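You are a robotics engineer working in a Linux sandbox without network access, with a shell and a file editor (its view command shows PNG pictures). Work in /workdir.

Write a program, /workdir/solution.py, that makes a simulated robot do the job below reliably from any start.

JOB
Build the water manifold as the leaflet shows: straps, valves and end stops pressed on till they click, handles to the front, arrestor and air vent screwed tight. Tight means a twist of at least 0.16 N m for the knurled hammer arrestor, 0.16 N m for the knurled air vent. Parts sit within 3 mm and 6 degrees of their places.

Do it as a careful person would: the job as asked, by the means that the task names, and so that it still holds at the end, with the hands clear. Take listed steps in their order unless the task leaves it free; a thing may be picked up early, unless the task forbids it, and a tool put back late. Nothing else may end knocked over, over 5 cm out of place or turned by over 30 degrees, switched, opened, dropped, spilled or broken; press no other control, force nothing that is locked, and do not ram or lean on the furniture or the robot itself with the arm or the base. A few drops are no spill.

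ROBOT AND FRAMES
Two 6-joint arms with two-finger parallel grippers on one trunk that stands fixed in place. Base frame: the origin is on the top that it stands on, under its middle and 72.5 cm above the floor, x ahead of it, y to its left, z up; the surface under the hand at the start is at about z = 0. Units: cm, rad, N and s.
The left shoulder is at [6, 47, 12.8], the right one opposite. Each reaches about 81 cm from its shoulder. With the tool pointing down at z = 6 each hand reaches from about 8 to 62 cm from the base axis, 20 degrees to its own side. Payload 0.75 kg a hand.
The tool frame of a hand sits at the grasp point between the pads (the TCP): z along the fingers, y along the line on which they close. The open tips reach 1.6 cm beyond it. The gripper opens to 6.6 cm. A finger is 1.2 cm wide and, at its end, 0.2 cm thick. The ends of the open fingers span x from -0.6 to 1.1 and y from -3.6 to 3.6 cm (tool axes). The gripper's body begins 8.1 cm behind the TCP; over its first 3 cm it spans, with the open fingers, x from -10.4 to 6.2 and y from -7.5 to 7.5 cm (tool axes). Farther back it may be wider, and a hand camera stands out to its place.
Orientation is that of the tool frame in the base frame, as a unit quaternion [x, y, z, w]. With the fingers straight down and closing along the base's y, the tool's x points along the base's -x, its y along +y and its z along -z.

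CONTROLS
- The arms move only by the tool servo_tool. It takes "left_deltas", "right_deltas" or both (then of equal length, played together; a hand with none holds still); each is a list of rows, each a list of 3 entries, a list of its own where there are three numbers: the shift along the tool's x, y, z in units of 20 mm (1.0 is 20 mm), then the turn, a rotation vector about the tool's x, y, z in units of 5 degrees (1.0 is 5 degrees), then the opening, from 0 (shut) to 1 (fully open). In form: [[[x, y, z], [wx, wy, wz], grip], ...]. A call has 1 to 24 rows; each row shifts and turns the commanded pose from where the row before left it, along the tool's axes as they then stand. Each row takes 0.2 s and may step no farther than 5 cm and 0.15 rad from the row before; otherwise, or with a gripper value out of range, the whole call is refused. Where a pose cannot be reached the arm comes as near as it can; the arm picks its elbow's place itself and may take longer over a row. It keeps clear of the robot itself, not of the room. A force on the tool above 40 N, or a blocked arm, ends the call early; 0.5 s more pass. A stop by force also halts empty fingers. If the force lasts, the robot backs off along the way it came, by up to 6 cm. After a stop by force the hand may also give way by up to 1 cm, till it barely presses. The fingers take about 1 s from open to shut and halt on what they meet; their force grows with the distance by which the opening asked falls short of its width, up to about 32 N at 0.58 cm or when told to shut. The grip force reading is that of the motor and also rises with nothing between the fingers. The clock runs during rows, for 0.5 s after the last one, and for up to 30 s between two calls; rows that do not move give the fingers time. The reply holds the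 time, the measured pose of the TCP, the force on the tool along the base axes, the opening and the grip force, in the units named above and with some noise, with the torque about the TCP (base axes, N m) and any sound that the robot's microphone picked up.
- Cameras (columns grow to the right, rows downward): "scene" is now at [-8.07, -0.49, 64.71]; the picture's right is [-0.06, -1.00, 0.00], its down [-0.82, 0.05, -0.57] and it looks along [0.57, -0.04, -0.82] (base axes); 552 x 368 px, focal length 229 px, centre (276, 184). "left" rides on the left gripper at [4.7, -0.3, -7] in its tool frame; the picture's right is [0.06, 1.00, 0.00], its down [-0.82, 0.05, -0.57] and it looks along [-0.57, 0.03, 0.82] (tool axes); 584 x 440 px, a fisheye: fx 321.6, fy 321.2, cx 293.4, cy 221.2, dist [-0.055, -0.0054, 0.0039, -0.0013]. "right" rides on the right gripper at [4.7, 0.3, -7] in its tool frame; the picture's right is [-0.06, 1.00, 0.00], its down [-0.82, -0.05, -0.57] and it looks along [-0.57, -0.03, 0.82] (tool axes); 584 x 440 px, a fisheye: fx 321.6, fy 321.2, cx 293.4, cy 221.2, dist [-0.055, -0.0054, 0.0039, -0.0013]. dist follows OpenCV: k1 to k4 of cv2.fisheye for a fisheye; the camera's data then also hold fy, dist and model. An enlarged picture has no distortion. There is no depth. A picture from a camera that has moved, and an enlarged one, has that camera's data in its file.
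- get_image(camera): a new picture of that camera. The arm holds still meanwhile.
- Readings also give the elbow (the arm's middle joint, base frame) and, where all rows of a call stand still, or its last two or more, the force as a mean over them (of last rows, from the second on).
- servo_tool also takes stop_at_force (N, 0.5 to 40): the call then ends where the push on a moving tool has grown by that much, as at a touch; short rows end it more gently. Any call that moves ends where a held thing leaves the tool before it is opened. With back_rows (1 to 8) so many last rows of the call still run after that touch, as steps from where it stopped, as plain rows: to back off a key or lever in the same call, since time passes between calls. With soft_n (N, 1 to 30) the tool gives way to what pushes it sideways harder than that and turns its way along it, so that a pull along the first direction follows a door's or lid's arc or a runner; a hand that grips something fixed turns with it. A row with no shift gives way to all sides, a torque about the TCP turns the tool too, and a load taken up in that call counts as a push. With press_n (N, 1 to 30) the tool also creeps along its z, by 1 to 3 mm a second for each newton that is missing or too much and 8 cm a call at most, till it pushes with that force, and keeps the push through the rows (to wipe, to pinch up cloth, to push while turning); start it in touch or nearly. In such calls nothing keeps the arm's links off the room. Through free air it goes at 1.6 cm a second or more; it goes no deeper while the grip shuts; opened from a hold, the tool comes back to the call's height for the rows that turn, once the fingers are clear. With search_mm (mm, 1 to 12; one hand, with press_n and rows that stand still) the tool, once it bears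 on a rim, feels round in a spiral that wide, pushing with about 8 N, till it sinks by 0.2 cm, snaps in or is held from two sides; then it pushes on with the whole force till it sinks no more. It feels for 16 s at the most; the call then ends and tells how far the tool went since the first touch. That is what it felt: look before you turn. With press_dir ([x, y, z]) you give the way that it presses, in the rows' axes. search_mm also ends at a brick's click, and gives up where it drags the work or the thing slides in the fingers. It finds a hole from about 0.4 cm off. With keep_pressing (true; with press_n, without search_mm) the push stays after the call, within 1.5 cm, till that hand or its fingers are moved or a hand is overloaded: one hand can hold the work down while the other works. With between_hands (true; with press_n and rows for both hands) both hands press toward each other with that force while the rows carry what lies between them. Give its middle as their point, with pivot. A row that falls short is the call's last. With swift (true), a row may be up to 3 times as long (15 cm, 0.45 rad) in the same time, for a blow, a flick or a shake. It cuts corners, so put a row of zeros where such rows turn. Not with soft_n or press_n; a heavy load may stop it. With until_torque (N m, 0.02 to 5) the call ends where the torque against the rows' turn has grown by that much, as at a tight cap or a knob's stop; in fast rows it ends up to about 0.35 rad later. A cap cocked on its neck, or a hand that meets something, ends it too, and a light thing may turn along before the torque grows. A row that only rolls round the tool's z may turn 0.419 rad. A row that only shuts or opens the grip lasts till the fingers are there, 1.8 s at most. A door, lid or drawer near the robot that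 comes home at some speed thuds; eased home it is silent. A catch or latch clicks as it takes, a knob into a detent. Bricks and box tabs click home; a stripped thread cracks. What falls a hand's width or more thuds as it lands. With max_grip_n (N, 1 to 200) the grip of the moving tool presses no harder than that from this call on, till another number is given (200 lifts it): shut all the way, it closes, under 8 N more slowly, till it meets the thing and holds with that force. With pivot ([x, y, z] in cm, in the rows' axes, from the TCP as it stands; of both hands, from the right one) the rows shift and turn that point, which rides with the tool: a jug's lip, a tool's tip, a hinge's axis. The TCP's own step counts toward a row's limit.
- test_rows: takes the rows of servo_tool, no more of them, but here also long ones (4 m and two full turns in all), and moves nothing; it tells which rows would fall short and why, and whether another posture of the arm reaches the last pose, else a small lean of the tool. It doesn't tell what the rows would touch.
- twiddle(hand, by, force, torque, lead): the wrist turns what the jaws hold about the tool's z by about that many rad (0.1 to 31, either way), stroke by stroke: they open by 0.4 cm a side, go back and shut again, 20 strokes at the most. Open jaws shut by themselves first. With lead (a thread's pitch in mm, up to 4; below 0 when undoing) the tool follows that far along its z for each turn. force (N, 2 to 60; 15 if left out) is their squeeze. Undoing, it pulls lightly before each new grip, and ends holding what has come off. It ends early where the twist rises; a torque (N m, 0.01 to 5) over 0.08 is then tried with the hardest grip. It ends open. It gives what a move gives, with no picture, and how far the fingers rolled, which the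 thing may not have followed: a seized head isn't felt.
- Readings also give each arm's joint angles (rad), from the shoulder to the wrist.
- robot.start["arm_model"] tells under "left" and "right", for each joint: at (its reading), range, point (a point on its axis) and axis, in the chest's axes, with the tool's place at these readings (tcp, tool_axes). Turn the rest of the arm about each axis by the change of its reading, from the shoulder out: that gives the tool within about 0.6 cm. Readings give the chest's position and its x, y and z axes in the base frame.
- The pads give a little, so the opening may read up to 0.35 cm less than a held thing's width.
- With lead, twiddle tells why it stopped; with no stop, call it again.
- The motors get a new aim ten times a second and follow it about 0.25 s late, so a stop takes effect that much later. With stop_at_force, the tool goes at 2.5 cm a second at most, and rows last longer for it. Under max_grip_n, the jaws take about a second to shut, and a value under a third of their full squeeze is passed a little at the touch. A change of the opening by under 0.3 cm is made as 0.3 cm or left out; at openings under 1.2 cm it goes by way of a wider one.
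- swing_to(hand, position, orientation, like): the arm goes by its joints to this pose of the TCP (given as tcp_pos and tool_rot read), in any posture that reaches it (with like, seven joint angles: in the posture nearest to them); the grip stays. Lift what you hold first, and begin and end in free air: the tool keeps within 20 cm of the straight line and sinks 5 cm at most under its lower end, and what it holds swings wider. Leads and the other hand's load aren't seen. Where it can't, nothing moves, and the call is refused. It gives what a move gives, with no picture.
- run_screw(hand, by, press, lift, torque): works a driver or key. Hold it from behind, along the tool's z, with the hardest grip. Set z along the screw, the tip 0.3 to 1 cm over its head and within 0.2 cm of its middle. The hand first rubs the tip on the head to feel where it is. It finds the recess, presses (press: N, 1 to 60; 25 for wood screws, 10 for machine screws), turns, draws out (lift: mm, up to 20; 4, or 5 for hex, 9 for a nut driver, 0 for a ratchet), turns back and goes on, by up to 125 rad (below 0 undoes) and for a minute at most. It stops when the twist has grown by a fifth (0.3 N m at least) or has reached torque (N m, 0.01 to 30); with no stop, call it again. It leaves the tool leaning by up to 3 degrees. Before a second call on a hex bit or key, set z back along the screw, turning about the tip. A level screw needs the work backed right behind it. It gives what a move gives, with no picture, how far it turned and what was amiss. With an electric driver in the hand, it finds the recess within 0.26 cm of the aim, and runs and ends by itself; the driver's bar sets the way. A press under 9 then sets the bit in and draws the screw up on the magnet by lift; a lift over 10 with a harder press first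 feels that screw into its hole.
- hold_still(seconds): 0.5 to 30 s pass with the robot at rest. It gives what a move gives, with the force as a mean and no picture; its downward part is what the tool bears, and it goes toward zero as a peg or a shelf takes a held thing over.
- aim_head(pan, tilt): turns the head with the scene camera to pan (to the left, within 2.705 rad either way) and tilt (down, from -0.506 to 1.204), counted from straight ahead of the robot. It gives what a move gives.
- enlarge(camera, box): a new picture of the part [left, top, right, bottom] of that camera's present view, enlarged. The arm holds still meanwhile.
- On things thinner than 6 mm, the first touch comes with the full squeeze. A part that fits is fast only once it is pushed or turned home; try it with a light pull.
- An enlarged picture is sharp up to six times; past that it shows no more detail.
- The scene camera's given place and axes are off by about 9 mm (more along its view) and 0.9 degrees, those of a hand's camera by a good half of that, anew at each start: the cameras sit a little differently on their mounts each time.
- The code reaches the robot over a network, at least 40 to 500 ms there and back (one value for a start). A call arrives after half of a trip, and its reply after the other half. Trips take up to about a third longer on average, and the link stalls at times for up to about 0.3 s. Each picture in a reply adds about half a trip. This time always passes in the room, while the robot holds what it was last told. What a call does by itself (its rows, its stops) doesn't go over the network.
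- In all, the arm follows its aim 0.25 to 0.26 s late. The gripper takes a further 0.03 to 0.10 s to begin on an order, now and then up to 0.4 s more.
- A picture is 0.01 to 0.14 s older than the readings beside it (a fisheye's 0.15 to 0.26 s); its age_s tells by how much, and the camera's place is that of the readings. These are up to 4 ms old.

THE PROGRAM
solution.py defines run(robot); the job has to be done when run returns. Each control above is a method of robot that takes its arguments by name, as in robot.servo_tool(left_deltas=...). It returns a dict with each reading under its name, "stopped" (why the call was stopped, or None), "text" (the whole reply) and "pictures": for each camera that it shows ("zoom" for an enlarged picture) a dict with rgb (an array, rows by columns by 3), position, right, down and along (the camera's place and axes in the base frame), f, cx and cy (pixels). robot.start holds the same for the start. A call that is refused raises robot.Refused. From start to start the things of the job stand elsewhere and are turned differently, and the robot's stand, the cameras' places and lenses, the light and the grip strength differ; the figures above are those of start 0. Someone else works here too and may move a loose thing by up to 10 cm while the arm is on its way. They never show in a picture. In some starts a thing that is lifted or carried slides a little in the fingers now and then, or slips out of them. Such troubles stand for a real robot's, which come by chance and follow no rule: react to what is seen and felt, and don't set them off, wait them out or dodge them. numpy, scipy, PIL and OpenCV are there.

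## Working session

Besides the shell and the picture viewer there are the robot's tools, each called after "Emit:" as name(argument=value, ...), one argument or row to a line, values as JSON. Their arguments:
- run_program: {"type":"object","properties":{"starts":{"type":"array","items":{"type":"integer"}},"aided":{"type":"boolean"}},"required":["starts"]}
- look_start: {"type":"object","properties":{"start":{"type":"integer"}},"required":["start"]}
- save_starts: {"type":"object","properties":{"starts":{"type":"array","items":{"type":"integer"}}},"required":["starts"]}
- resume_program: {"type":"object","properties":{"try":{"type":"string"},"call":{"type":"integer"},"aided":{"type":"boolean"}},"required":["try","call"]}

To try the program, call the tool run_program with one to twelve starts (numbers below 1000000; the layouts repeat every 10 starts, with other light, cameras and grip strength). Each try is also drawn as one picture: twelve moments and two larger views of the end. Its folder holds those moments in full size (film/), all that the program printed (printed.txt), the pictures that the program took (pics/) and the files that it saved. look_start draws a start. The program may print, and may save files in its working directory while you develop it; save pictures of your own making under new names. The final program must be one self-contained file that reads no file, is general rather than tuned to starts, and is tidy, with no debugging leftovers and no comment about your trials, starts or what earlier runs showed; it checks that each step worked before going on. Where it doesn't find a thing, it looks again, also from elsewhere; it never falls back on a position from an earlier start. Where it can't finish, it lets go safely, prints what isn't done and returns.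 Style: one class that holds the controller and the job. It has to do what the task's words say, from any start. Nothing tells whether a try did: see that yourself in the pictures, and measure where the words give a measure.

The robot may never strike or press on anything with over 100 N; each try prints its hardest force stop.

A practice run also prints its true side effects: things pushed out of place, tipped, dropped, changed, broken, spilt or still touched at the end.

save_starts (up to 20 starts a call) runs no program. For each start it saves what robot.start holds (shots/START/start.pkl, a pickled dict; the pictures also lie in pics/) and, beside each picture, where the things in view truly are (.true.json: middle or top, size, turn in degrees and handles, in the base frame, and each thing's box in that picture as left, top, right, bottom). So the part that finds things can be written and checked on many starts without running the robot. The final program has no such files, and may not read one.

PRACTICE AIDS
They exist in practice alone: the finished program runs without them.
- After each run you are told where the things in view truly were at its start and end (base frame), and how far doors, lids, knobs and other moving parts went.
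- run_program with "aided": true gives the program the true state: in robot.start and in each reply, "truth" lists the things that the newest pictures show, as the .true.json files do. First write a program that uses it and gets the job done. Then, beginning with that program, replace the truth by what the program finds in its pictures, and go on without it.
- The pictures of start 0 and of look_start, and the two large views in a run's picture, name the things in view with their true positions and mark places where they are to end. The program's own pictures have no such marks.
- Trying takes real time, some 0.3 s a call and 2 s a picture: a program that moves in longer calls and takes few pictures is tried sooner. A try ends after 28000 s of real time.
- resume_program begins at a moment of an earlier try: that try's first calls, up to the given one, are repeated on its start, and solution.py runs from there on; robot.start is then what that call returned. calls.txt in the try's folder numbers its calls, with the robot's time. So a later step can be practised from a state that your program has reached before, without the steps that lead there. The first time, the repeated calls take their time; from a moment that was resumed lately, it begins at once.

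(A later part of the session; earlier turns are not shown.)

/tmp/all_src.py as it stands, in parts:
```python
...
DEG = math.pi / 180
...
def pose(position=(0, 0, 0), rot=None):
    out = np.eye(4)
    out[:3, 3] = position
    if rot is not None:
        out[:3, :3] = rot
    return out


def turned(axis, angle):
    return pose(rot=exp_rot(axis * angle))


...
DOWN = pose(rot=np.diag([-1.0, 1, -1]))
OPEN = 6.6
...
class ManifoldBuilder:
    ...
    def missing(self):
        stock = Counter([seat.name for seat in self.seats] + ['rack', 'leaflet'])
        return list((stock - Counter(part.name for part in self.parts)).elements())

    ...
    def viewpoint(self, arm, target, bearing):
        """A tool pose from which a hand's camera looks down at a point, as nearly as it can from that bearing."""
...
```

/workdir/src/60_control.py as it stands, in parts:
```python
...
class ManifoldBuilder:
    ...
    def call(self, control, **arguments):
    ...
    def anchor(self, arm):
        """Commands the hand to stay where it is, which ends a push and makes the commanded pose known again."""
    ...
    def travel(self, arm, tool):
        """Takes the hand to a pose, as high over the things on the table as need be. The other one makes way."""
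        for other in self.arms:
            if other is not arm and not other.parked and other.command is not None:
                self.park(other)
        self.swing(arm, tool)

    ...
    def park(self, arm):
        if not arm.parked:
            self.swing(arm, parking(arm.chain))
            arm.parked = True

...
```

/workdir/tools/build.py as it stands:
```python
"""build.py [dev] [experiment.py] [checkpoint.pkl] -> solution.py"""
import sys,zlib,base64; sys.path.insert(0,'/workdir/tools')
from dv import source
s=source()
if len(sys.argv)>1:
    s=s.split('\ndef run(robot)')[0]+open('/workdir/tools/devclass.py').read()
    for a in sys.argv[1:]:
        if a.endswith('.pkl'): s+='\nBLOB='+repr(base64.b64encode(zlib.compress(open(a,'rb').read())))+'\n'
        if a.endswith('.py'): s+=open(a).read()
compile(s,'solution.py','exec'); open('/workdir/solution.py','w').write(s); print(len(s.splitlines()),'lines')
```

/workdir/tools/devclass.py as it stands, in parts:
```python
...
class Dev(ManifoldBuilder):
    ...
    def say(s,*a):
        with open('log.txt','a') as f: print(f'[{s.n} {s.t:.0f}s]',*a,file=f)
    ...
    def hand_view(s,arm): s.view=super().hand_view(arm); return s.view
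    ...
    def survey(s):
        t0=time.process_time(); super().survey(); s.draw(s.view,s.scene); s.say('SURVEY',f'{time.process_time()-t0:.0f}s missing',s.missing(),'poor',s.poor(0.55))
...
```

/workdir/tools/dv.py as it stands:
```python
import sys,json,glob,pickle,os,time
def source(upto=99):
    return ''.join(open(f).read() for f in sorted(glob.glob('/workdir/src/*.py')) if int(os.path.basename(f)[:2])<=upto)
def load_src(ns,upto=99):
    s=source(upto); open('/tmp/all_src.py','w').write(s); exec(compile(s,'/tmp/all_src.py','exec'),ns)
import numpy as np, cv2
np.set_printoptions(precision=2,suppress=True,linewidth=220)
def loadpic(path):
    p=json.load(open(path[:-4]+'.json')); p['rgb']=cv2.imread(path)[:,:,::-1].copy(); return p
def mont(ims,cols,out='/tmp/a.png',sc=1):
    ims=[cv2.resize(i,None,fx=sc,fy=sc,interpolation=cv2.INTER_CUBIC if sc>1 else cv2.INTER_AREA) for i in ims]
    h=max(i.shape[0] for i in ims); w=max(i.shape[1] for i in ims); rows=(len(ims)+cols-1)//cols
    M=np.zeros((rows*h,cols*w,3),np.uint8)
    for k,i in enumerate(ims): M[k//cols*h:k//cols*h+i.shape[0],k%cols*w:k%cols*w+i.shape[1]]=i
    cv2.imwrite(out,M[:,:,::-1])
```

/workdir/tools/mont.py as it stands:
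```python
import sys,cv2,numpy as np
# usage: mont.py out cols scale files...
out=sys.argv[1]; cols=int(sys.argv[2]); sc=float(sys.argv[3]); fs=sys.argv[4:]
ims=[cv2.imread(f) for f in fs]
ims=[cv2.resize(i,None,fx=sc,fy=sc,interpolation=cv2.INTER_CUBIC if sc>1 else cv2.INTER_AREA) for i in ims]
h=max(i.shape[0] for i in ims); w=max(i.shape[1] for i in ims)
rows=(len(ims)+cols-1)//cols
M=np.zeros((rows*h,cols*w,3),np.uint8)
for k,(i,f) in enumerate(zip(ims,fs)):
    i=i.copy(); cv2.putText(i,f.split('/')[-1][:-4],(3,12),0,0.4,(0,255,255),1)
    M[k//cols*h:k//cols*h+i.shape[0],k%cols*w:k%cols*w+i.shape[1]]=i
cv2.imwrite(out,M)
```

```bash
cd /workdir && cut -c1-260 runs/027_start7/log.txt | grep -v found | head -70; ls runs/027_start7/*.jpg | head -30 | xargs -n1 basename | tr '\n' ' '
```

```text
[10 10s] SURVEY 22s missing ['vent'] poor 
[37 106s] FILL 1 blue bar
[37 106s] PICK blue bar [35.87 -5.11 2.38] right cost 0.07 tilt -0 h 2.1 w 2.56  to [20.94 -5.58 2.98]
[39 113s]   look blue_bar 322/0.54 moved [0.27 2.46 0.00 0.36 0.02 1.51]  | poor board:35/0.11 red_bar:159/0.21
[41 116s]   look blue_bar 346/0.48  | poor blue_bar:346/0.48 red_bar:79/0.08
[43 120s]   settled 2 [-0.10 -0.09 -0.12 -0.31 0.18 0.01]
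[46 123s]   look  load 319/0.63 slid [-0.11 -0.00 0.05 -0.22 4.25 0.08] | poor red_bar:129/0.17
[46 123s]   in hand [0.21 0.00 -0.17 0.13 -4.41 0.20] w 2.55 grip 33.1
[48 127s]   look board 132/0.54 load 301/0.62  | poor red_bar:143/0.22
[50 130s]   look board 107/0.55 load 301/0.62  | poor red_bar:81/0.28
[51 132s]   settled 1 [-0.01 0.08 0.11 0.15 -0.18 0.02]
[56 139s]   press 6  went [-0.00 0.00 -0.03 -0.03 -0.03 0.04] over 0.58 F [0.5, -4.3, 3.7] w 2.55
[57 140s]   press 6  went [-0.01 -0.00 -0.01 -0.00 0.05 0.03] over  F [1.2, -3.5, 3.6] w 2.55
[61 145s]   look board 572/0.51  | poor board:242/0.49 red_bar:156/0.28 rack:15/0.08 blue_valve:14/0.11
[61 145s] SETBACK the blue bar is not home
[68 151s]   forget vent [9.40 -22.88 1.80] 51/0.13
[68 151s] SURVEY 4s missing ['vent'] poor blue_bar:176/0.38
[68 151s] FILL 1 blue bar
[68 151s] PICK blue bar [21.00 -5.61 5.75] right cost 0.05 tilt -0 h 2.1 w 2.56  to [20.90 -5.66 2.97]
[70 160s]   look board 591/0.55  | poor red_bar:168/0.27 rack:17/0.13 blue_valve:16/0.13
[72 164s]   look board 464/0.47  | poor blue_bar:320/0.45 red_bar:95/0.28
[74 167s]   settled 2 [-0.08 0.00 0.03 0.09 0.00 0.06]
[76 170s]   > servo_tool stopped in row 5 (right hand): the held thing left the tool; the commanded pose is now the measured one  
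[77 171s] SETBACK the arm was stopped on its way
[77 171s]   forget blue bar [20.93 -5.81 9.44] 320/0.45
[85 178s] SURVEY 9s missing ['vent'] poor 
[85 178s] FILL 1 blue bar
[85 178s] PICK blue bar [21.64 -8.58 4.16] right cost 0.06 tilt -0 h 2.1 w 2.56  to [20.92 -5.70 2.98]
[87 193s]   forget blue bar [21.64 -8.58 4.16] 130/0.63
[87 193s]   look blue_bar 0/1.00  | poor red_bar:176/0.24 blue_bar:315/0.35
[87 193s] SETBACK the blue bar is not where it was thought to be
[94 206s]   forget blue bar [21.02 -10.49 4.17] 144/0.11
[94 206s] SURVEY 18s missing ['blue bar', 'vent'] poor 
[96 229s] FILL 1 blue bar
[96 229s] PICK blue bar [21.25 -9.82 4.16] right cost 0.17 tilt -0 h 2.1 w 2.56  to [20.92 -5.69 3.00]
[98 244s]   forget blue bar [21.25 -9.82 4.16] 87/0.47
[98 244s]   look blue_bar 0/1.00  | poor board:264/0.32 red_bar:115/0.26 end_stop:14/0.01 blue_bar:182/0.30 vent:27/0.30
[98 244s] SETBACK the blue bar is not where it was thought to be
[105 259s]   forget blue bar [20.48 -0.17 4.17] 135/0.09
[105 259s]   forget vent [21.14 -34.10 3.58] 45/0.07
[105 259s] SURVEY 15s missing ['blue bar', 'vent'] poor 
[107 279s] FILL 1 blue bar
[107 279s] PICK blue bar [21.38 -4.43 4.16] right cost 0.05 tilt -0 h 2.1 w 2.56  to [20.92 -5.67 3.01]
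[109 302s]   look blue_bar 338/0.43 moved [-0.28 0.01 0.05 0.88 0.07 0.68]  | poor red_bar:162/0.22 rack:21/0.12 blue_bar:338/0.43
[111 304s]   forget blue bar [21.10 -4.46 4.21] 338/0.43
[111 304s]   look blue_bar 0/1.00  | poor board:187/0.43 red_bar:66/0.26 blue_bar:230/0.36
[111 304s] SETBACK the blue bar is not where it was thought to be
[118 321s]   forget blue bar [20.71 5.75 4.17] 145/0.10
[118 321s] SURVEY 12s missing ['blue bar', 'vent'] poor 
[120 339s] FILL 1 blue bar
[120 339s] PICK blue bar [21.16 1.38 4.16] right cost 0.48 tilt -0 h 2.1 w 2.56  to [20.96 -5.69 3.00]
[122 354s]   look blue_bar 322/0.53 moved [-0.03 -1.30 0.06 0.23 0.05 0.19]  | poor board:167/0.49 red_bar:132/0.26 rack:31/0.21 blue_pipe:14/0.03 blue_valve:66/0.11
[124 356s]   look blue_bar 330/0.54  | poor board:151/0.47 red_bar:45/0.29
[127 361s]   settled 3 [0.04 -0.01 0.04 -0.12 -0.12 0.24]
[130 364s]   look  load 318/0.56 slid [-0.24 -0.01 0.27 -0.02 -0.17 -0.01] | poor red_bar:105/0.23 blue_valve:18/0.07
[130 364s]   in hand [0.21 0.01 -0.23 -0.03 0.15 0.20] w 2.55 grip 32.9
[132 372s]   > servo_tool stopped in row 5 (right hand): the arm was blocked; the commanded pose is now the measured one stops so far: 1 
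[133 373s]   > swing_to  stops so far: 1 
[133 373s] SETBACK the arm was stopped on its way
[134 374s]   > swing_to  stops so far: 1 
[135 375s]   > swing_to  stops so far: 1 
[135 375s] PUT DOWN blue bar
[136 381s]   > servo_tool stopped in row 23 (right hand): the held thing left the tool; the commanded pose is now the measured one stops so far: 1 
[137 382s]   > swing_to  stops so far: 1 
ov_0010_scene.jpg ov_0023_left.jpg ov_0028_right.jpg ov_0033_left.jpg ov_0037_right.jpg ov_0039_right.jpg ov_0041_right.jpg ov_0046_right.jpg ov_0048_right.jpg ov_0050_right.jpg ov_0061_right.jpg ov_0068_scene.jpg ov_0070_right.jpg ov_0072_right.jpg ov_0085_scene.jpg ov_0087_right.jpg ov_0094_scene.jpg ov_0096_right.jpg ov_0098_right.jpg ov_0105_scene.jpg ov_0107_right.jpg ov_0109_right.jpg ov_0111_right.jpg ov_0118_scene.jpg ov_0120_right.jpg ov_0122_right.jpg ov_0124_right.jpg ov_0130_right.jpg 
```

View /workdir/runs/027_start7/film.png

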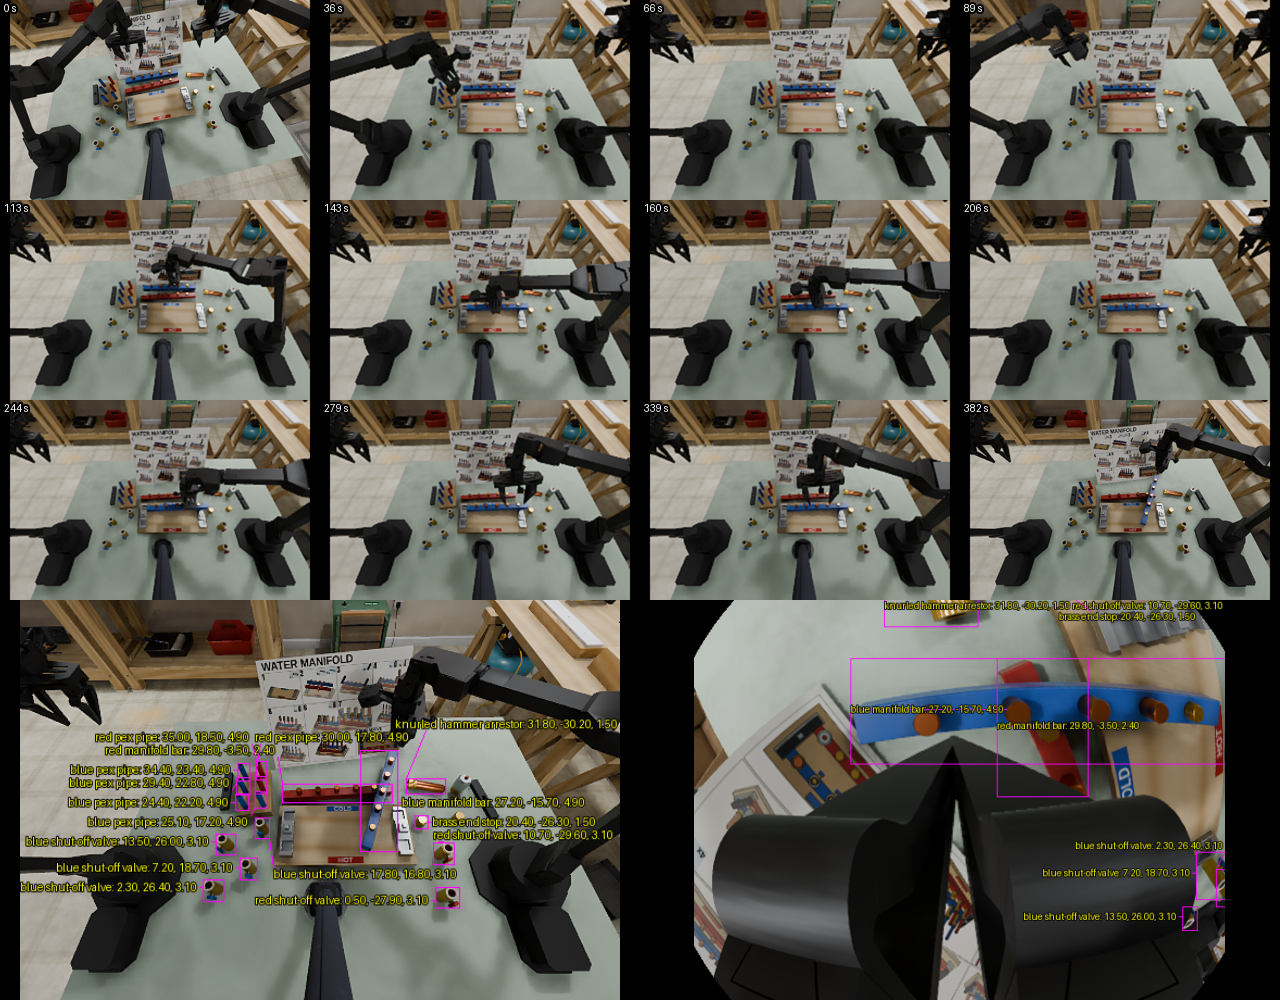

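```bash
cd /workdir && grep found runs/027_start7/log.txt | head -30 | cut -c1-100; R=runs/027_start7; python tools/mont.py /tmp/a.png 4 0.8 $R/ov_0023_left.jpg $R/ov_0028_right.jpg $R/ov_0037_right.jpg $R/ov_0039_right.jpg $R/ov_0041_right.jpg $R/ov_0046_right.jpg $R/ov_0050_right.jpg $R/ov_0061_right.jpg; python -c "
import cv2; im=cv2.imread('$R/ov_0010_scene.jpg'); cv2.imwrite('/tmp/b.png',im[230:800,300:1350])"
```

```text
[10 10s]   found board [16.70 -6.24 3.35] up 1.0 yaw -90
[10 10s]   found blue bar [35.35 -5.14 2.36] up 1.0 yaw -90
[10 10s]   found red bar [29.10 -4.29 2.36] up 1.0 yaw -87
[10 10s]   found rack [28.95 19.43 1.48] up 1.0 yaw 97
[10 10s]   found red pipe [34.23 17.62 4.90] up 1.0 yaw 97
[10 10s]   found blue pipe [33.59 22.58 4.90] up 1.0 yaw 97
[10 10s]   found blue pipe [28.63 21.95 4.90] up 1.0 yaw 97
[10 10s]   found blue pipe [23.67 21.31 4.90] up 1.0 yaw 97
[10 10s]   found red pipe [29.27 16.99 4.90] up 1.0 yaw 97
[10 10s]   found blue pipe [24.31 16.35 4.90] up 1.0 yaw 97
[10 10s]   found leaflet [47.63 -4.62 13.05] up 1.0 yaw -91
[10 10s]   found strap [27.38 -46.51 0.69] up 1.0 yaw 8
[10 10s]   found strap [31.03 28.78 0.69] up 1.0 yaw 5
[10 10s]   found arrestor [31.41 -31.00 1.48] up -0.0 yaw 78
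[10 10s]   found red valve [10.26 -30.20 3.00] up 1.0 yaw -74
[10 10s]   found red valve [0.15 -28.33 3.00] up 1.0 yaw -58
[10 10s]   found end stop [20.88 -37.21 1.47] up 1.0 yaw 0
[10 10s]   found blue valve [2.03 25.88 3.00] up 1.0 yaw -88
[10 10s]   found blue valve [13.17 25.42 3.00] up 1.0 yaw -121
[10 10s]   found end stop [20.00 -26.82 1.47] up 1.0 yaw 0
[10 10s]   found blue valve [17.52 16.28 3.00] up 1.0 yaw -93
[10 10s]   found blue valve [6.85 18.15 3.00] up 1.0 yaw -83
[37 106s]   found vent [9.65 -22.60 1.80] up 0.0 yaw 140
[85 178s]   found blue bar [21.47 -8.67 4.16] up 1.0 yaw -89
[87 193s]   found blue bar [20.76 -10.67 4.16] up 1.0 yaw -90
[96 229s]   found blue bar [21.16 -9.71 4.16] up 1.0 yaw 90
[98 244s]   found blue bar [20.93 -0.00 4.16] up 1.0 yaw 90
[98 244s]   found vent [21.29 -33.86 3.57] up 1.0 yaw 0
[107 279s]   found blue bar [21.32 -4.04 4.16] up 1.0 yaw -90
[111 304s]   found blue bar [20.81 5.23 4.16] up 1.0 yaw 91
```

View /tmp/a.png

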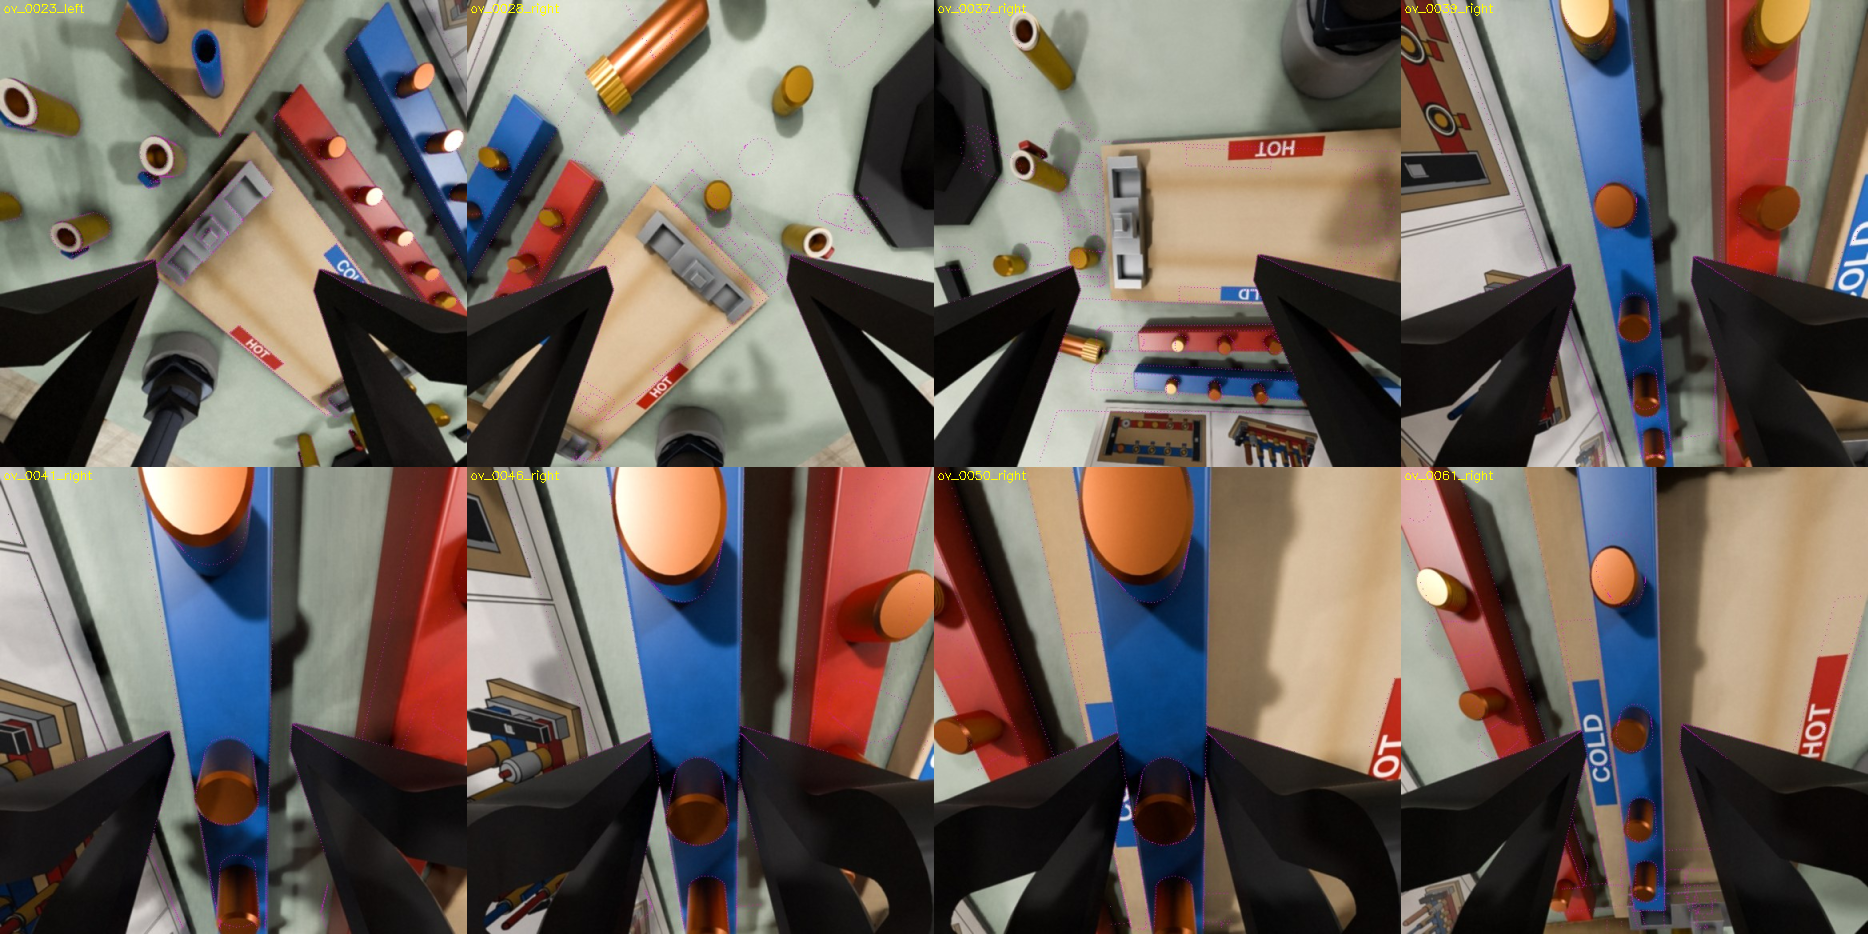

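View /tmp/b.png

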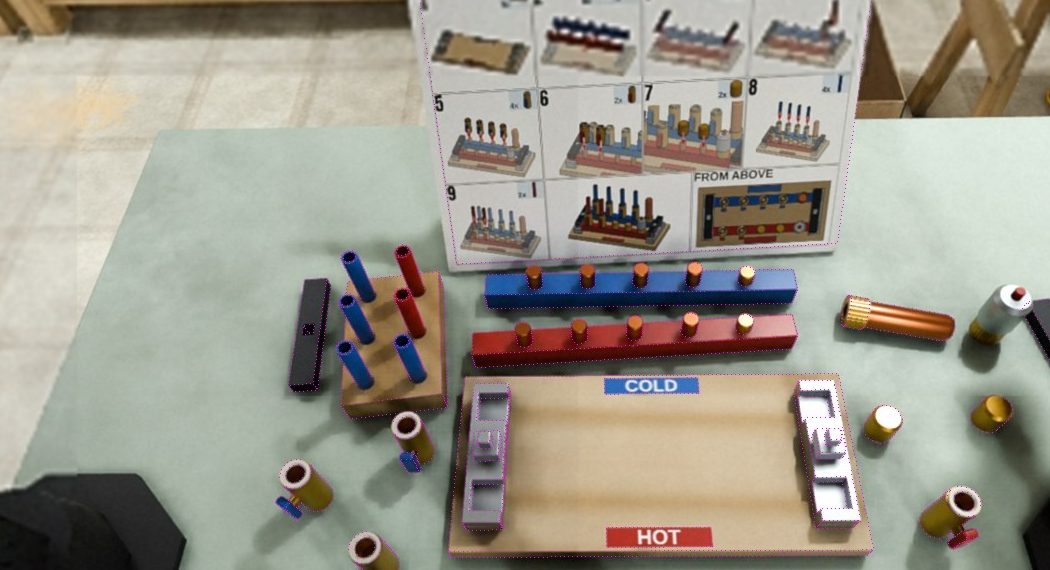

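```bash
cd /workdir && df -h /workdir /tmp | cat; du -sh runs; cat > exp/e14.py <<'E'
class Rec(Dev):
    def picture(s,camera,box=None):
        p=super().picture(camera,box); s.rec.append((camera,{k:v for k,v in s.r.items() if k!='truth'},dict(p,rgb=cv2.imencode('.png',p['rgb'])[1]))); return p
    def draw(s,*a): pass
    def seek(s,view,camera):
        s.missing=lambda: [n for n in ManifoldBuilder.missing(s) if n in('board','leaflet')]
        super().seek(view,camera)
def run(robot):
    s=Rec(robot); s.rec=[]
    for arm in s.arms: s.anchor(arm); s.park(arm)
    s.call('aim_head',pan=0,tilt=1.05); s.survey()
    for arm,side in zip(s.arms,(1,-1)):
        for grip,tool in ((OPEN,pose((22,side*14,23))@turned(Z,-side*50*DEG)@DOWN),(3.6,pose((24,side*26,18))@turned(Z,-side*20*DEG)@turned(Y,-20*DEG)@DOWN)):
            arm.grip=grip; s.travel(arm,tool); s.hand_view(arm)
        arm.grip=OPEN
        for x,y in ((10,15),(18,32),(38,32)):
            t=s.viewpoint(arm,np.array([x,side*y,0.]),0)
            if t is not None:
                try: s.travel(arm,t); s.hand_view(arm)
                except Setback as e: s.say(e)
    st=dict(robot.start); st['pictures']={k:dict(p,rgb=None) for k,p in st['pictures'].items()}
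    pickle.dump((st,s.rec),open('rec.pkl','wb'))
E
python tools/build.py dev exp/e14.py
```

```text
Filesystem      Size  Used Avail Use% Mounted on
/dev/vda        252G  2.9G   79G   4% /
/dev/vda        252G  2.9G   79G   4% /
629M	runs
1993 lines
```

Emit:
run_program(
  starts=[7,101,102,103,104,105,106,108,109,100],
)

```text
start 7: the program ran to its end; ended at 69 s after 34 calls; force stops 0; side effects: none; picture: runs/028_start7/film.png
truly, at the start (base frame, cm): blue manifold bar middle [36.1, -4.3, 2.4], turned -90.0 degrees; blue pex pipe middle [24.4, 22.2, 4.9], turned -83.0 degrees; blue pex pipe middle [29.4, 22.8, 4.9], turned -83.0 degrees; blue pex pipe middle [34.4, 23.4, 4.9], turned -83.0 degrees; blue pex pipe middle [25.1, 17.2, 4.9], turned -83.0 degrees; red manifold bar middle [29.8, -3.5, 2.4], turned -87.0 degrees; red pex pipe middle [30.0, 17.8, 4.9], turned -83.0 degrees; red pex pipe middle [35.0, 18.5, 4.9], turned -83.0 degrees; blue shut-off valve middle [7.2, 18.7, 3.1], turned -81.0 degrees; blue shut-off valve middle [13.5, 26.0, 3.1], turned -122.0 degrees; blue shut-off valve middle [2.3, 26.4, 3.1], turned -86.0 degrees; blue shut-off valve middle [17.8, 16.8, 3.1], turned -91.0 degrees; knurled hammer arrestor middle [31.8, -30.2, 1.5], turned -101.0 degrees; red shut-off valve middle [0.5, -27.9, 3.1], turned -60.0 degrees; red shut-off valve middle [10.7, -29.6, 3.1], turned -77.0 degrees; brass end stop middle [20.4, -26.3, 1.5], turned -96.0 degrees
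truly, at the end (base frame, cm): blue manifold bar middle [36.1, -4.3, 2.4], turned -90.0 degrees; blue pex pipe middle [24.4, 22.2, 4.9], turned -83.0 degrees; blue pex pipe middle [29.4, 22.8, 4.9], turned -83.0 degrees; blue pex pipe middle [34.4, 23.4, 4.9], turned -83.0 degrees; blue pex pipe middle [25.1, 17.2, 4.9], turned -83.0 degrees; red manifold bar middle [29.8, -3.5, 2.4], turned -87.0 degrees; red pex pipe middle [30.0, 17.8, 4.9], turned -83.0 degrees; red pex pipe middle [35.0, 18.5, 4.9], turned -83.0 degrees; blue shut-off valve middle [7.2, 18.7, 3.1], turned -81.0 degrees; blue shut-off valve middle [13.5, 26.0, 3.1], turned -122.0 degrees; blue shut-off valve middle [2.3, 26.4, 3.1], turned -86.0 degrees; blue shut-off valve middle [17.8, 16.8, 3.1], turned -91.0 degrees; knurled hammer arrestor middle [31.8, -30.2, 1.5], turned -101.0 degrees; red shut-off valve middle [0.5, -27.9, 3.1], turned -60.0 degrees; red shut-off valve middle [10.7, -29.6, 3.1], turned -77.0 degrees; brass end stop middle [20.4, -26.3, 1.5], turned -96.0 degrees

start 101: the program ran to its end; ended at 80 s after 34 calls; force stops 0; side effects: none; picture: runs/028_start101/film.png
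truly, at the start (base frame, cm): blue manifold bar middle [44.9, 0.3, 2.4], turned -89.0 degrees; blue pex pipe middle [35.4, 25.8, 4.9], turned -86.0 degrees; blue pex pipe middle [40.4, 26.2, 4.9], turned -86.0 degrees; blue pex pipe middle [45.4, 26.6, 4.9], turned -86.0 degrees; blue pex pipe middle [35.8, 20.9, 4.9], turned -86.0 degrees; red manifold bar middle [39.7, -5.2, 2.4], turned -89.0 degrees; red pex pipe middle [40.8, 21.2, 4.9], turned -86.0 degrees; red pex pipe middle [45.8, 21.6, 4.9], turned -86.0 degrees; blue shut-off valve middle [19.3, 19.9, 3.1], turned -101.0 degrees; blue shut-off valve middle [11.7, 15.8, 3.1], turned -120.0 degrees; blue shut-off valve middle [15.3, 27.4, 1.2], turned -42.0 degrees; blue shut-off valve middle [25.6, 21.9, 3.1], turned -106.0 degrees; knurled hammer arrestor middle [43.3, -27.7, 5.4], turned -72.0 degrees; red shut-off valve middle [23.0, -28.4, 3.1], turned -67.0 degrees; red shut-off valve middle [10.9, -25.4, 3.1], turned -63.0 degrees; brass end stop middle [30.7, -28.8, 1.5], turned -61.0 degrees
truly, at the end (base frame, cm): blue manifold bar middle [44.9, 0.3, 2.4], turned -89.0 degrees; blue pex pipe middle [35.4, 25.8, 4.9], turned -86.0 degrees; blue pex pipe middle [40.4, 26.2, 4.9], turned -86.0 degrees; blue pex pipe middle [45.4, 26.6, 4.9], turned -86.0 degrees; blue pex pipe middle [35.8, 20.9, 4.9], turned -86.0 degrees; red manifold bar middle [39.7, -5.2, 2.4], turned -89.0 degrees; red pex pipe middle [40.8, 21.2, 4.9], turned -86.0 degrees; red pex pipe middle [45.8, 21.6, 4.9], turned -86.0 degrees; blue shut-off valve middle [19.3, 19.9, 3.1], turned -101.0 degrees; blue shut-off valve middle [11.7, 15.8, 3.1], turned -120.0 degrees; blue shut-off valve middle [15.3, 27.4, 1.2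], turned -42.0 degrees; blue shut-off valve middle [25.6, 21.9, 3.1], turned -106.0 degrees; knurled hammer arrestor middle [43.3, -27.7, 5.4], turned -72.0 degrees; red shut-off valve middle [23.0, -28.4, 3.1], turned -67.0 degrees; red shut-off valve middle [10.9, -25.4, 3.1], turned -63.0 degrees; brass end stop middle [30.7, -28.8, 1.5], turned -61.0 degrees

start 102: the program ran to its end; ended at 65 s after 34 calls; force stops 0; side effects: none; picture: runs/028_start102/film.png
truly, at the start (base frame, cm): blue manifold bar middle [43.4, -6.2, 2.4], turned -92.0 degrees; blue pex pipe middle [40.4, 27.6, 4.9], turned -95.0 degrees; blue pex pipe middle [45.4, 27.2, 4.9], turned -95.0 degrees; blue pex pipe middle [50.4, 26.7, 4.9], turned -95.0 degrees; blue pex pipe middle [40.0, 22.7, 4.9], turned -95.0 degrees; red manifold bar middle [8.6, -11.5, 2.4], turned -92.0 degrees; red pex pipe middle [44.9, 22.2, 4.9], turned -95.0 degrees; red pex pipe middle [49.9, 21.7, 4.9], turned -95.0 degrees; blue shut-off valve middle [18.4, 18.1, 3.1], turned -112.0 degrees; blue shut-off valve middle [10.6, 18.6, 1.2], turned -75.0 degrees; blue shut-off valve middle [31.4, 26.3, 3.1], turned -52.0 degrees; blue shut-off valve middle [31.2, 20.3, 3.1], turned -70.0 degrees; knurled hammer arrestor middle [45.0, -26.3, 5.4], turned -87.0 degrees; red shut-off valve middle [14.5, -24.5, 3.1], turned -62.0 degrees; red shut-off valve middle [22.6, -35.4, 3.1], turned -106.0 degrees; brass end stop middle [25.3, -28.3, 1.5], turned -86.0 degrees
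truly, at the end (base frame, cm): blue manifold bar middle [43.4, -6.2, 2.4], turned -92.0 degrees; blue pex pipe middle [40.4, 27.6, 4.9], turned -95.0 degrees; blue pex pipe middle [45.4, 27.2, 4.9], turned -95.0 degrees; blue pex pipe middle [50.4, 26.7, 4.9], turned -95.0 degrees; blue pex pipe middle [40.0, 22.7, 4.9], turned -95.0 degrees; red manifold bar middle [8.6, -11.5, 2.4], turned -92.0 degrees; red pex pipe middle [44.9, 22.2, 4.9], turned -95.0 degrees; red pex pipe middle [49.9, 21.7, 4.9], turned -95.0 degrees; blue shut-off valve middle [18.4, 18.1, 3.1], turned -112.0 degrees; blue shut-off valve middle [10.6, 18.6, 1.2], turned -75.0 degrees; blue shut-off valve middle [31.4, 26.3, 3.1], turned -52.0 degrees; blue shut-off valve middle [31.2, 20.3, 3.1], turned -70.0 degrees; knurled hammer arrestor middle [45.0, -26.3, 5.4], turned -87.0 degrees; red shut-off valve middle [14.5, -24.5, 3.1], turned -62.0 degrees; red shut-off valve middle [22.6, -35.4, 3.1], turned -106.0 degrees; brass end stop middle [25.3, -28.3, 1.5], turned -86.0 degrees

start 103: the program ran to its end; ended at 67 s after 34 calls; force stops 0; side effects: none; picture: runs/028_start103/film.png
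truly, at the start (base frame, cm): blue manifold bar middle [45.4, -4.6, 2.4], turned -88.0 degrees; blue pex pipe middle [42.3, 26.5, 4.9], turned -88.0 degrees; blue pex pipe middle [47.3, 26.7, 4.9], turned -88.0 degrees; blue pex pipe middle [52.3, 26.8, 4.9], turned -88.0 degrees; blue pex pipe middle [42.5, 21.5, 4.9], turned -88.0 degrees; red manifold bar middle [39.7, -3.2, 2.4], turned -92.0 degrees; red pex pipe middle [47.5, 21.7, 4.9], turned -88.0 degrees; red pex pipe middle [52.5, 21.8, 4.9], turned -88.0 degrees; blue shut-off valve middle [14.1, 6.1, 3.1], turned -90.0 degrees; blue shut-off valve middle [11.3, 19.2, 1.2], turned -27.0 degrees; blue shut-off valve middle [20.6, 26.5, 3.1], turned -66.0 degrees; blue shut-off valve middle [33.0, 20.0, 3.1], turned -114.0 degrees; knurled hammer arrestor middle [34.4, -26.4, 5.4], turned -88.0 degrees; red shut-off valve middle [7.4, -22.4, 3.1], turned -65.0 degrees; red shut-off valve middle [17.9, -35.5, 3.1], turned -101.0 degrees; brass end stop middle [40.0, -28.2, 1.5], turned -78.0 degrees
truly, at the end (base frame, cm): blue manifold bar middle [45.4, -4.6, 2.4], turned -88.0 degrees; blue pex pipe middle [42.3, 26.5, 4.9], turned -88.0 degrees; blue pex pipe middle [47.3, 26.7, 4.9], turned -88.0 degrees; blue pex pipe middle [52.3, 26.8, 4.9], turned -88.0 degrees; blue pex pipe middle [42.5, 21.5, 4.9], turned -88.0 degrees; red manifold bar middle [39.7, -3.2, 2.4], turned -92.0 degrees; red pex pipe middle [47.5, 21.7, 4.9], turned -88.0 degrees; red pex pipe middle [52.5, 21.8, 4.9], turned -88.0 degrees; blue shut-off valve middle [14.1, 6.1, 3.1], turned -90.0 degrees; blue shut-off valve middle [11.3, 19.2, 1.2], turned -27.0 degrees; blue shut-off valve middle [20.6, 26.5, 3.1],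 turned -66.0 degrees; blue shut-off valve middle [33.0, 20.0, 3.1], turned -114.0 degrees; knurled hammer arrestor middle [34.4, -26.4, 5.4], turned -88.0 degrees; red shut-off valve middle [7.4, -22.4, 3.1], turned -65.0 degrees; red shut-off valve middle [17.9, -35.5, 3.1], turned -101.0 degrees; brass end stop middle [40.0, -28.2, 1.5], turned -78.0 degrees

start 104: the program ran to its end; ended at 71 s after 34 calls; force stops 0; side effects: none; picture: runs/028_start104/film.png
truly, at the start (base frame, cm): blue manifold bar middle [45.6, -8.8, 2.4], turned -90.0 degrees; blue pex pipe middle [36.7, 24.2, 4.9], turned -93.0 degrees; blue pex pipe middle [41.7, 24.0, 4.9], turned -93.0 degrees; blue pex pipe middle [46.7, 23.7, 4.9], turned -93.0 degrees; blue pex pipe middle [36.4, 19.2, 4.9], turned -93.0 degrees; red manifold bar middle [40.8, -6.1, 2.4], turned -89.0 degrees; red pex pipe middle [41.4, 19.0, 4.9], turned -93.0 degrees; red pex pipe middle [46.4, 18.7, 4.9], turned -93.0 degrees; blue shut-off valve middle [10.8, 14.7, 3.1], turned -118.0 degrees; blue shut-off valve middle [14.2, 22.3, 1.2], turned -17.0 degrees; blue shut-off valve middle [7.2, 31.1, 3.1], turned -79.0 degrees; blue shut-off valve middle [23.2, 22.2, 3.1], turned -116.0 degrees; knurled hammer arrestor middle [34.6, -28.0, 5.4], turned -74.0 degrees; red shut-off valve middle [12.0, -16.8, 3.1], turned -110.0 degrees; red shut-off valve middle [11.4, -30.7, 3.1], turned -99.0 degrees; brass end stop middle [24.4, -28.2, 1.5], turned -96.0 degrees
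truly, at the end (base frame, cm): blue manifold bar middle [45.6, -8.8, 2.4], turned -90.0 degrees; blue pex pipe middle [36.7, 24.2, 4.9], turned -93.0 degrees; blue pex pipe middle [41.7, 24.0, 4.9], turned -93.0 degrees; blue pex pipe middle [46.7, 23.7, 4.9], turned -93.0 degrees; blue pex pipe middle [36.4, 19.2, 4.9], turned -93.0 degrees; red manifold bar middle [40.8, -6.1, 2.4], turned -89.0 degrees; red pex pipe middle [41.4, 19.0, 4.9], turned -93.0 degrees; red pex pipe middle [46.4, 18.7, 4.9], turned -93.0 degrees; blue shut-off valve middle [10.8, 14.7, 3.1], turned -118.0 degrees; blue shut-off valve middle [14.2, 22.3, 1.2], turned -17.0 degrees; blue shut-off valve middle [7.2, 31.1, 3.1], turned -79.0 degrees; blue shut-off valve middle [23.2, 22.2, 3.1], turned -116.0 degrees; knurled hammer arrestor middle [34.6, -28.0, 5.4], turned -74.0 degrees; red shut-off valve middle [12.0, -16.8, 3.1], turned -110.0 degrees; red shut-off valve middle [11.4, -30.7, 3.1], turned -99.0 degrees; brass end stop middle [24.4, -28.2, 1.5], turned -96.0 degrees

start 105: the program ran to its end; ended at 72 s after 34 calls; force stops 0; side effects: none; picture: runs/028_start105/film.png
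truly, at the start (base frame, cm): blue manifold bar middle [50.2, -4.0, 2.4], turned -90.0 degrees; blue pex pipe middle [44.0, 32.1, 4.9], turned -96.0 degrees; blue pex pipe middle [49.0, 31.6, 4.9], turned -96.0 degrees; blue pex pipe middle [53.9, 31.1, 4.9], turned -96.0 degrees; blue pex pipe middle [43.5, 27.1, 4.9], turned -96.0 degrees; red manifold bar middle [44.8, 0.4, 2.4], turned -90.0 degrees; red pex pipe middle [48.4, 26.6, 4.9], turned -96.0 degrees; red pex pipe middle [53.4, 26.1, 4.9], turned -96.0 degrees; blue shut-off valve middle [15.3, 15.9, 3.1], turned -71.0 degrees; blue shut-off valve middle [12.6, 29.6, 3.1], turned -100.0 degrees; blue shut-off valve middle [19.5, 27.1, 3.1], turned -79.0 degrees; blue shut-off valve middle [22.5, 22.0, 3.1], turned -86.0 degrees; knurled hammer arrestor middle [44.8, -23.3, 5.4], turned -94.0 degrees; red shut-off valve middle [19.3, -16.9, 3.1], turned -91.0 degrees; red shut-off valve middle [27.3, -31.1, 3.1], turned -51.0 degrees; brass end stop middle [26.1, -21.8, 1.5], turned -83.0 degrees
truly, at the end (base frame, cm): blue manifold bar middle [50.2, -4.0, 2.4], turned -90.0 degrees; blue pex pipe middle [44.0, 32.1, 4.9], turned -96.0 degrees; blue pex pipe middle [49.0, 31.6, 4.9], turned -96.0 degrees; blue pex pipe middle [53.9, 31.1, 4.9], turned -96.0 degrees; blue pex pipe middle [43.5, 27.1, 4.9], turned -96.0 degrees; red manifold bar middle [44.8, 0.4, 2.4], turned -90.0 degrees; red pex pipe middle [48.4, 26.6, 4.9], turned -96.0 degrees; red pex pipe middle [53.4, 26.1, 4.9], turned -96.0 degrees; blue shut-off valve middle [15.3, 15.9, 3.1], turned -71.0 degrees; blue shut-off valve middle [12.6, 29.6, 3.1], turned -100.0 degrees; blue shut-off valve middle [19.5, 27.1, 3.1],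 turned -79.0 degrees; blue shut-off valve middle [22.5, 22.0, 3.1], turned -86.0 degrees; knurled hammer arrestor middle [44.8, -23.3, 5.4], turned -94.0 degrees; red shut-off valve middle [19.3, -16.9, 3.1], turned -91.0 degrees; red shut-off valve middle [27.3, -31.1, 3.1], turned -51.0 degrees; brass end stop middle [26.1, -21.8, 1.5], turned -83.0 degrees

start 106: the program ran to its end; ended at 67 s after 34 calls; force stops 0; side effects: none; picture: runs/028_start106/film.png
truly, at the start (base frame, cm): blue manifold bar middle [46.8, -13.0, 2.4], turned 93.0 degrees; blue pex pipe middle [38.9, 26.8, 4.9], turned -87.0 degrees; blue pex pipe middle [43.9, 27.0, 4.9], turned -87.0 degrees; blue pex pipe middle [48.9, 27.3, 4.9], turned -87.0 degrees; blue pex pipe middle [39.1, 21.8, 4.9], turned -87.0 degrees; red manifold bar middle [40.6, -7.0, 2.4], turned -93.0 degrees; red pex pipe middle [44.1, 22.0, 4.9], turned -87.0 degrees; red pex pipe middle [49.1, 22.3, 4.9], turned -87.0 degrees; blue shut-off valve middle [20.9, 18.1, 1.2], turned -57.0 degrees; blue shut-off valve middle [13.1, 14.6, 3.1], turned -69.0 degrees; blue shut-off valve middle [7.6, 23.1, 3.1], turned -58.0 degrees; blue shut-off valve middle [30.2, 17.3, 3.1], turned -97.0 degrees; knurled hammer arrestor middle [40.6, -27.0, 5.4], turned -73.0 degrees; red shut-off valve middle [11.4, -19.1, 3.1], turned -92.0 degrees; red shut-off valve middle [18.7, -28.5, 3.1], turned -127.0 degrees; brass end stop middle [27.6, -27.6, 1.5], turned -82.0 degrees
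truly, at the end (base frame, cm): blue manifold bar middle [46.8, -13.0, 2.4], turned 93.0 degrees; blue pex pipe middle [38.9, 26.8, 4.9], turned -87.0 degrees; blue pex pipe middle [43.9, 27.0, 4.9], turned -87.0 degrees; blue pex pipe middle [48.9, 27.3, 4.9], turned -87.0 degrees; blue pex pipe middle [39.1, 21.8, 4.9], turned -87.0 degrees; red manifold bar middle [40.6, -7.0, 2.4], turned -93.0 degrees; red pex pipe middle [44.1, 22.0, 4.9], turned -87.0 degrees; red pex pipe middle [49.1, 22.3, 4.9], turned -87.0 degrees; blue shut-off valve middle [20.9, 18.1, 1.2], turned -57.0 degrees; blue shut-off valve middle [13.1, 14.6, 3.1], turned -69.0 degrees; blue shut-off valve middle [7.6, 23.1, 3.1], turned -58.0 degrees; blue shut-off valve middle [30.2, 17.3, 3.1], turned -97.0 degrees; knurled hammer arrestor middle [40.6, -27.0, 5.4], turned -73.0 degrees; red shut-off valve middle [11.4, -19.1, 3.1], turned -92.0 degrees; red shut-off valve middle [18.7, -28.5, 3.1], turned -127.0 degrees; brass end stop middle [27.6, -27.6, 1.5], turned -82.0 degrees

start 108: the program ran to its end; ended at 69 s after 34 calls; force stops 0; side effects: none; picture: runs/028_start108/film.png
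truly, at the start (base frame, cm): blue manifold bar middle [46.1, -4.9, 2.4], turned -89.0 degrees; blue pex pipe middle [34.7, 25.5, 4.9], turned -90.0 degrees; blue pex pipe middle [39.7, 25.5, 4.9], turned -90.0 degrees; blue pex pipe middle [44.7, 25.5, 4.9], turned -90.0 degrees; blue pex pipe middle [34.7, 20.5, 4.9], turned -90.0 degrees; red manifold bar middle [40.2, -6.5, 2.4], turned -88.0 degrees; red pex pipe middle [39.7, 20.5, 4.9], turned -90.0 degrees; red pex pipe middle [44.7, 20.5, 4.9], turned -90.0 degrees; blue shut-off valve middle [9.4, 7.5, 1.2], turned -90.0 degrees; blue shut-off valve middle [18.3, 25.0, 3.1], turned -56.0 degrees; blue shut-off valve middle [27.8, 25.8, 3.1], turned -106.0 degrees; blue shut-off valve middle [24.6, 17.6, 3.1], turned -104.0 degrees; knurled hammer arrestor middle [38.0, -27.3, 5.4], turned -95.0 degrees; red shut-off valve middle [11.6, -17.0, 3.1], turned -105.0 degrees; red shut-off valve middle [17.1, -31.5, 3.1], turned -75.0 degrees; brass end stop middle [22.7, -27.7, 1.5], turned -95.0 degrees
truly, at the end (base frame, cm): blue manifold bar middle [46.1, -4.9, 2.4], turned -89.0 degrees; blue pex pipe middle [34.7, 25.5, 4.9], turned -90.0 degrees; blue pex pipe middle [39.7, 25.5, 4.9], turned -90.0 degrees; blue pex pipe middle [44.7, 25.5, 4.9], turned -90.0 degrees; blue pex pipe middle [34.7, 20.5, 4.9], turned -90.0 degrees; red manifold bar middle [40.2, -6.5, 2.4], turned -88.0 degrees; red pex pipe middle [39.7, 20.5, 4.9], turned -90.0 degrees; red pex pipe middle [44.7, 20.5, 4.9], turned -90.0 degrees; blue shut-off valve middle [9.4, 7.5, 1.2], turned -90.0 degrees; blue shut-off valve middle [18.3, 25.0, 3.1], turned -56.0 degrees; blue shut-off valve middle [27.8, 25.8, 3.1],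 turned -106.0 degrees; blue shut-off valve middle [24.6, 17.6, 3.1], turned -104.0 degrees; knurled hammer arrestor middle [38.0, -27.3, 5.4], turned -95.0 degrees; red shut-off valve middle [11.6, -17.0, 3.1], turned -105.0 degrees; red shut-off valve middle [17.1, -31.5, 3.1], turned -75.0 degrees; brass end stop middle [22.7, -27.7, 1.5], turned -95.0 degrees

start 109: the program ran to its end; ended at 82 s after 34 calls; force stops 0; side effects: none; picture: runs/028_start109/film.png
truly, at the start (base frame, cm): blue manifold bar middle [35.6, -8.1, 2.4], turned -88.0 degrees; blue pex pipe middle [24.6, 25.3, 4.9], turned -93.0 degrees; blue pex pipe middle [29.6, 25.0, 4.9], turned -93.0 degrees; blue pex pipe middle [34.6, 24.7, 4.9], turned -93.0 degrees; blue pex pipe middle [24.3, 20.3, 4.9], turned -93.0 degrees; red manifold bar middle [29.1, -4.7, 2.4], turned -89.0 degrees; red pex pipe middle [29.3, 20.0, 4.9], turned -93.0 degrees; red pex pipe middle [34.3, 19.7, 4.9], turned -93.0 degrees; blue shut-off valve middle [8.4, 19.7, 3.1], turned -90.0 degrees; blue shut-off valve middle [-0.7, 12.9, 3.1], turned -108.0 degrees; blue shut-off valve middle [7.7, 31.1, 1.2], turned -132.0 degrees; blue shut-off valve middle [16.3, 18.8, 3.1], turned -84.0 degrees; knurled hammer arrestor middle [25.9, -26.7, 5.4], turned -85.0 degrees; red shut-off valve middle [7.1, -29.3, 3.1], turned -88.0 degrees; red shut-off valve middle [-2.9, -22.2, 3.1], turned -71.0 degrees; brass end stop middle [18.9, -28.6, 1.5], turned -98.0 degrees
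truly, at the end (base frame, cm): blue manifold bar middle [35.6, -8.1, 2.4], turned -88.0 degrees; blue pex pipe middle [24.6, 25.3, 4.9], turned -93.0 degrees; blue pex pipe middle [29.6, 25.0, 4.9], turned -93.0 degrees; blue pex pipe middle [34.6, 24.7, 4.9], turned -93.0 degrees; blue pex pipe middle [24.3, 20.3, 4.9], turned -93.0 degrees; red manifold bar middle [29.1, -4.7, 2.4], turned -89.0 degrees; red pex pipe middle [29.3, 20.0, 4.9], turned -93.0 degrees; red pex pipe middle [34.3, 19.7, 4.9], turned -93.0 degrees; blue shut-off valve middle [8.4, 19.7, 3.1], turned -90.0 degrees; blue shut-off valve middle [-0.7, 12.9, 3.1], turned -108.0 degrees; blue shut-off valve middle [7.7, 31.1, 1.2], turned -132.0 degrees; blue shut-off valve middle [16.3, 18.8, 3.1], turned -84.0 degrees; knurled hammer arrestor middle [25.9, -26.7, 5.4], turned -85.0 degrees; red shut-off valve middle [7.1, -29.3, 3.1], turned -88.0 degrees; red shut-off valve middle [-2.9, -22.2, 3.1], turned -71.0 degrees; brass end stop middle [18.9, -28.6, 1.5], turned -98.0 degrees

start 100: the program ran to its end; ended at 67 s after 34 calls; force stops 0; side effects: none; picture: runs/028_start100/film.png
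truly, at the start (base frame, cm): blue manifold bar middle [51.1, -7.0, 2.4], turned -90.0 degrees; blue pex pipe middle [43.0, 32.7, 4.9], turned -90.0 degrees; blue pex pipe middle [48.0, 32.7, 4.9], turned -90.0 degrees; blue pex pipe middle [43.0, 27.7, 4.9], turned -90.0 degrees; red manifold bar middle [44.5, 1.5, 2.4], turned -87.0 degrees; red pex pipe middle [48.0, 27.7, 4.9], turned -90.0 degrees; red pex pipe middle [53.0, 27.8, 4.9], turned -90.0 degrees; blue shut-off valve middle [19.9, 21.1, 3.1], turned -82.0 degrees; blue shut-off valve middle [25.6, 27.8, 3.1], turned -75.0 degrees; blue shut-off valve middle [16.6, 26.7, 3.1], turned -68.0 degrees; blue shut-off valve middle [32.9, 25.1, 3.1], turned -98.0 degrees; knurled hammer arrestor middle [41.7, -25.2, 5.4], turned -74.0 degrees; red shut-off valve middle [17.1, -17.0, 3.1], turned -81.0 degrees; red shut-off valve middle [23.1, -31.4, 3.1], turned -83.0 degrees; brass end stop middle [23.3, -24.1, 1.5], turned -93.0 degrees; brass end stop middle [32.1, -25.7, 1.5], turned -99.0 degrees
truly, at the end (base frame, cm): blue manifold bar middle [51.1, -7.0, 2.4], turned -90.0 degrees; blue pex pipe middle [43.0, 32.7, 4.9], turned -90.0 degrees; blue pex pipe middle [48.0, 32.7, 4.9], turned -90.0 degrees; blue pex pipe middle [53.0, 32.8, 4.9], turned -90.0 degrees; blue pex pipe middle [43.0, 27.7, 4.9], turned -90.0 degrees; red manifold bar middle [44.5, 1.5, 2.4], turned -87.0 degrees; red pex pipe middle [48.0, 27.7, 4.9], turned -90.0 degrees; red pex pipe middle [53.0, 27.8, 4.9], turned -90.0 degrees; blue shut-off valve middle [19.9, 21.1, 3.1], turned -82.0 degrees; blue shut-off valve middle [25.6, 27.8, 3.1], turned -75.0 degrees; blue shut-off valve middle [16.6, 26.7, 3.1],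 turned -68.0 degrees; blue shut-off valve middle [32.9, 25.1, 3.1], turned -98.0 degrees; knurled hammer arrestor middle [41.7, -25.2, 5.4], turned -74.0 degrees; red shut-off valve middle [17.1, -17.0, 3.1], turned -81.0 degrees; red shut-off valve middle [23.1, -31.4, 3.1], turned -83.0 degrees; brass end stop middle [23.3, -24.1, 1.5], turned -93.0 degrees
```

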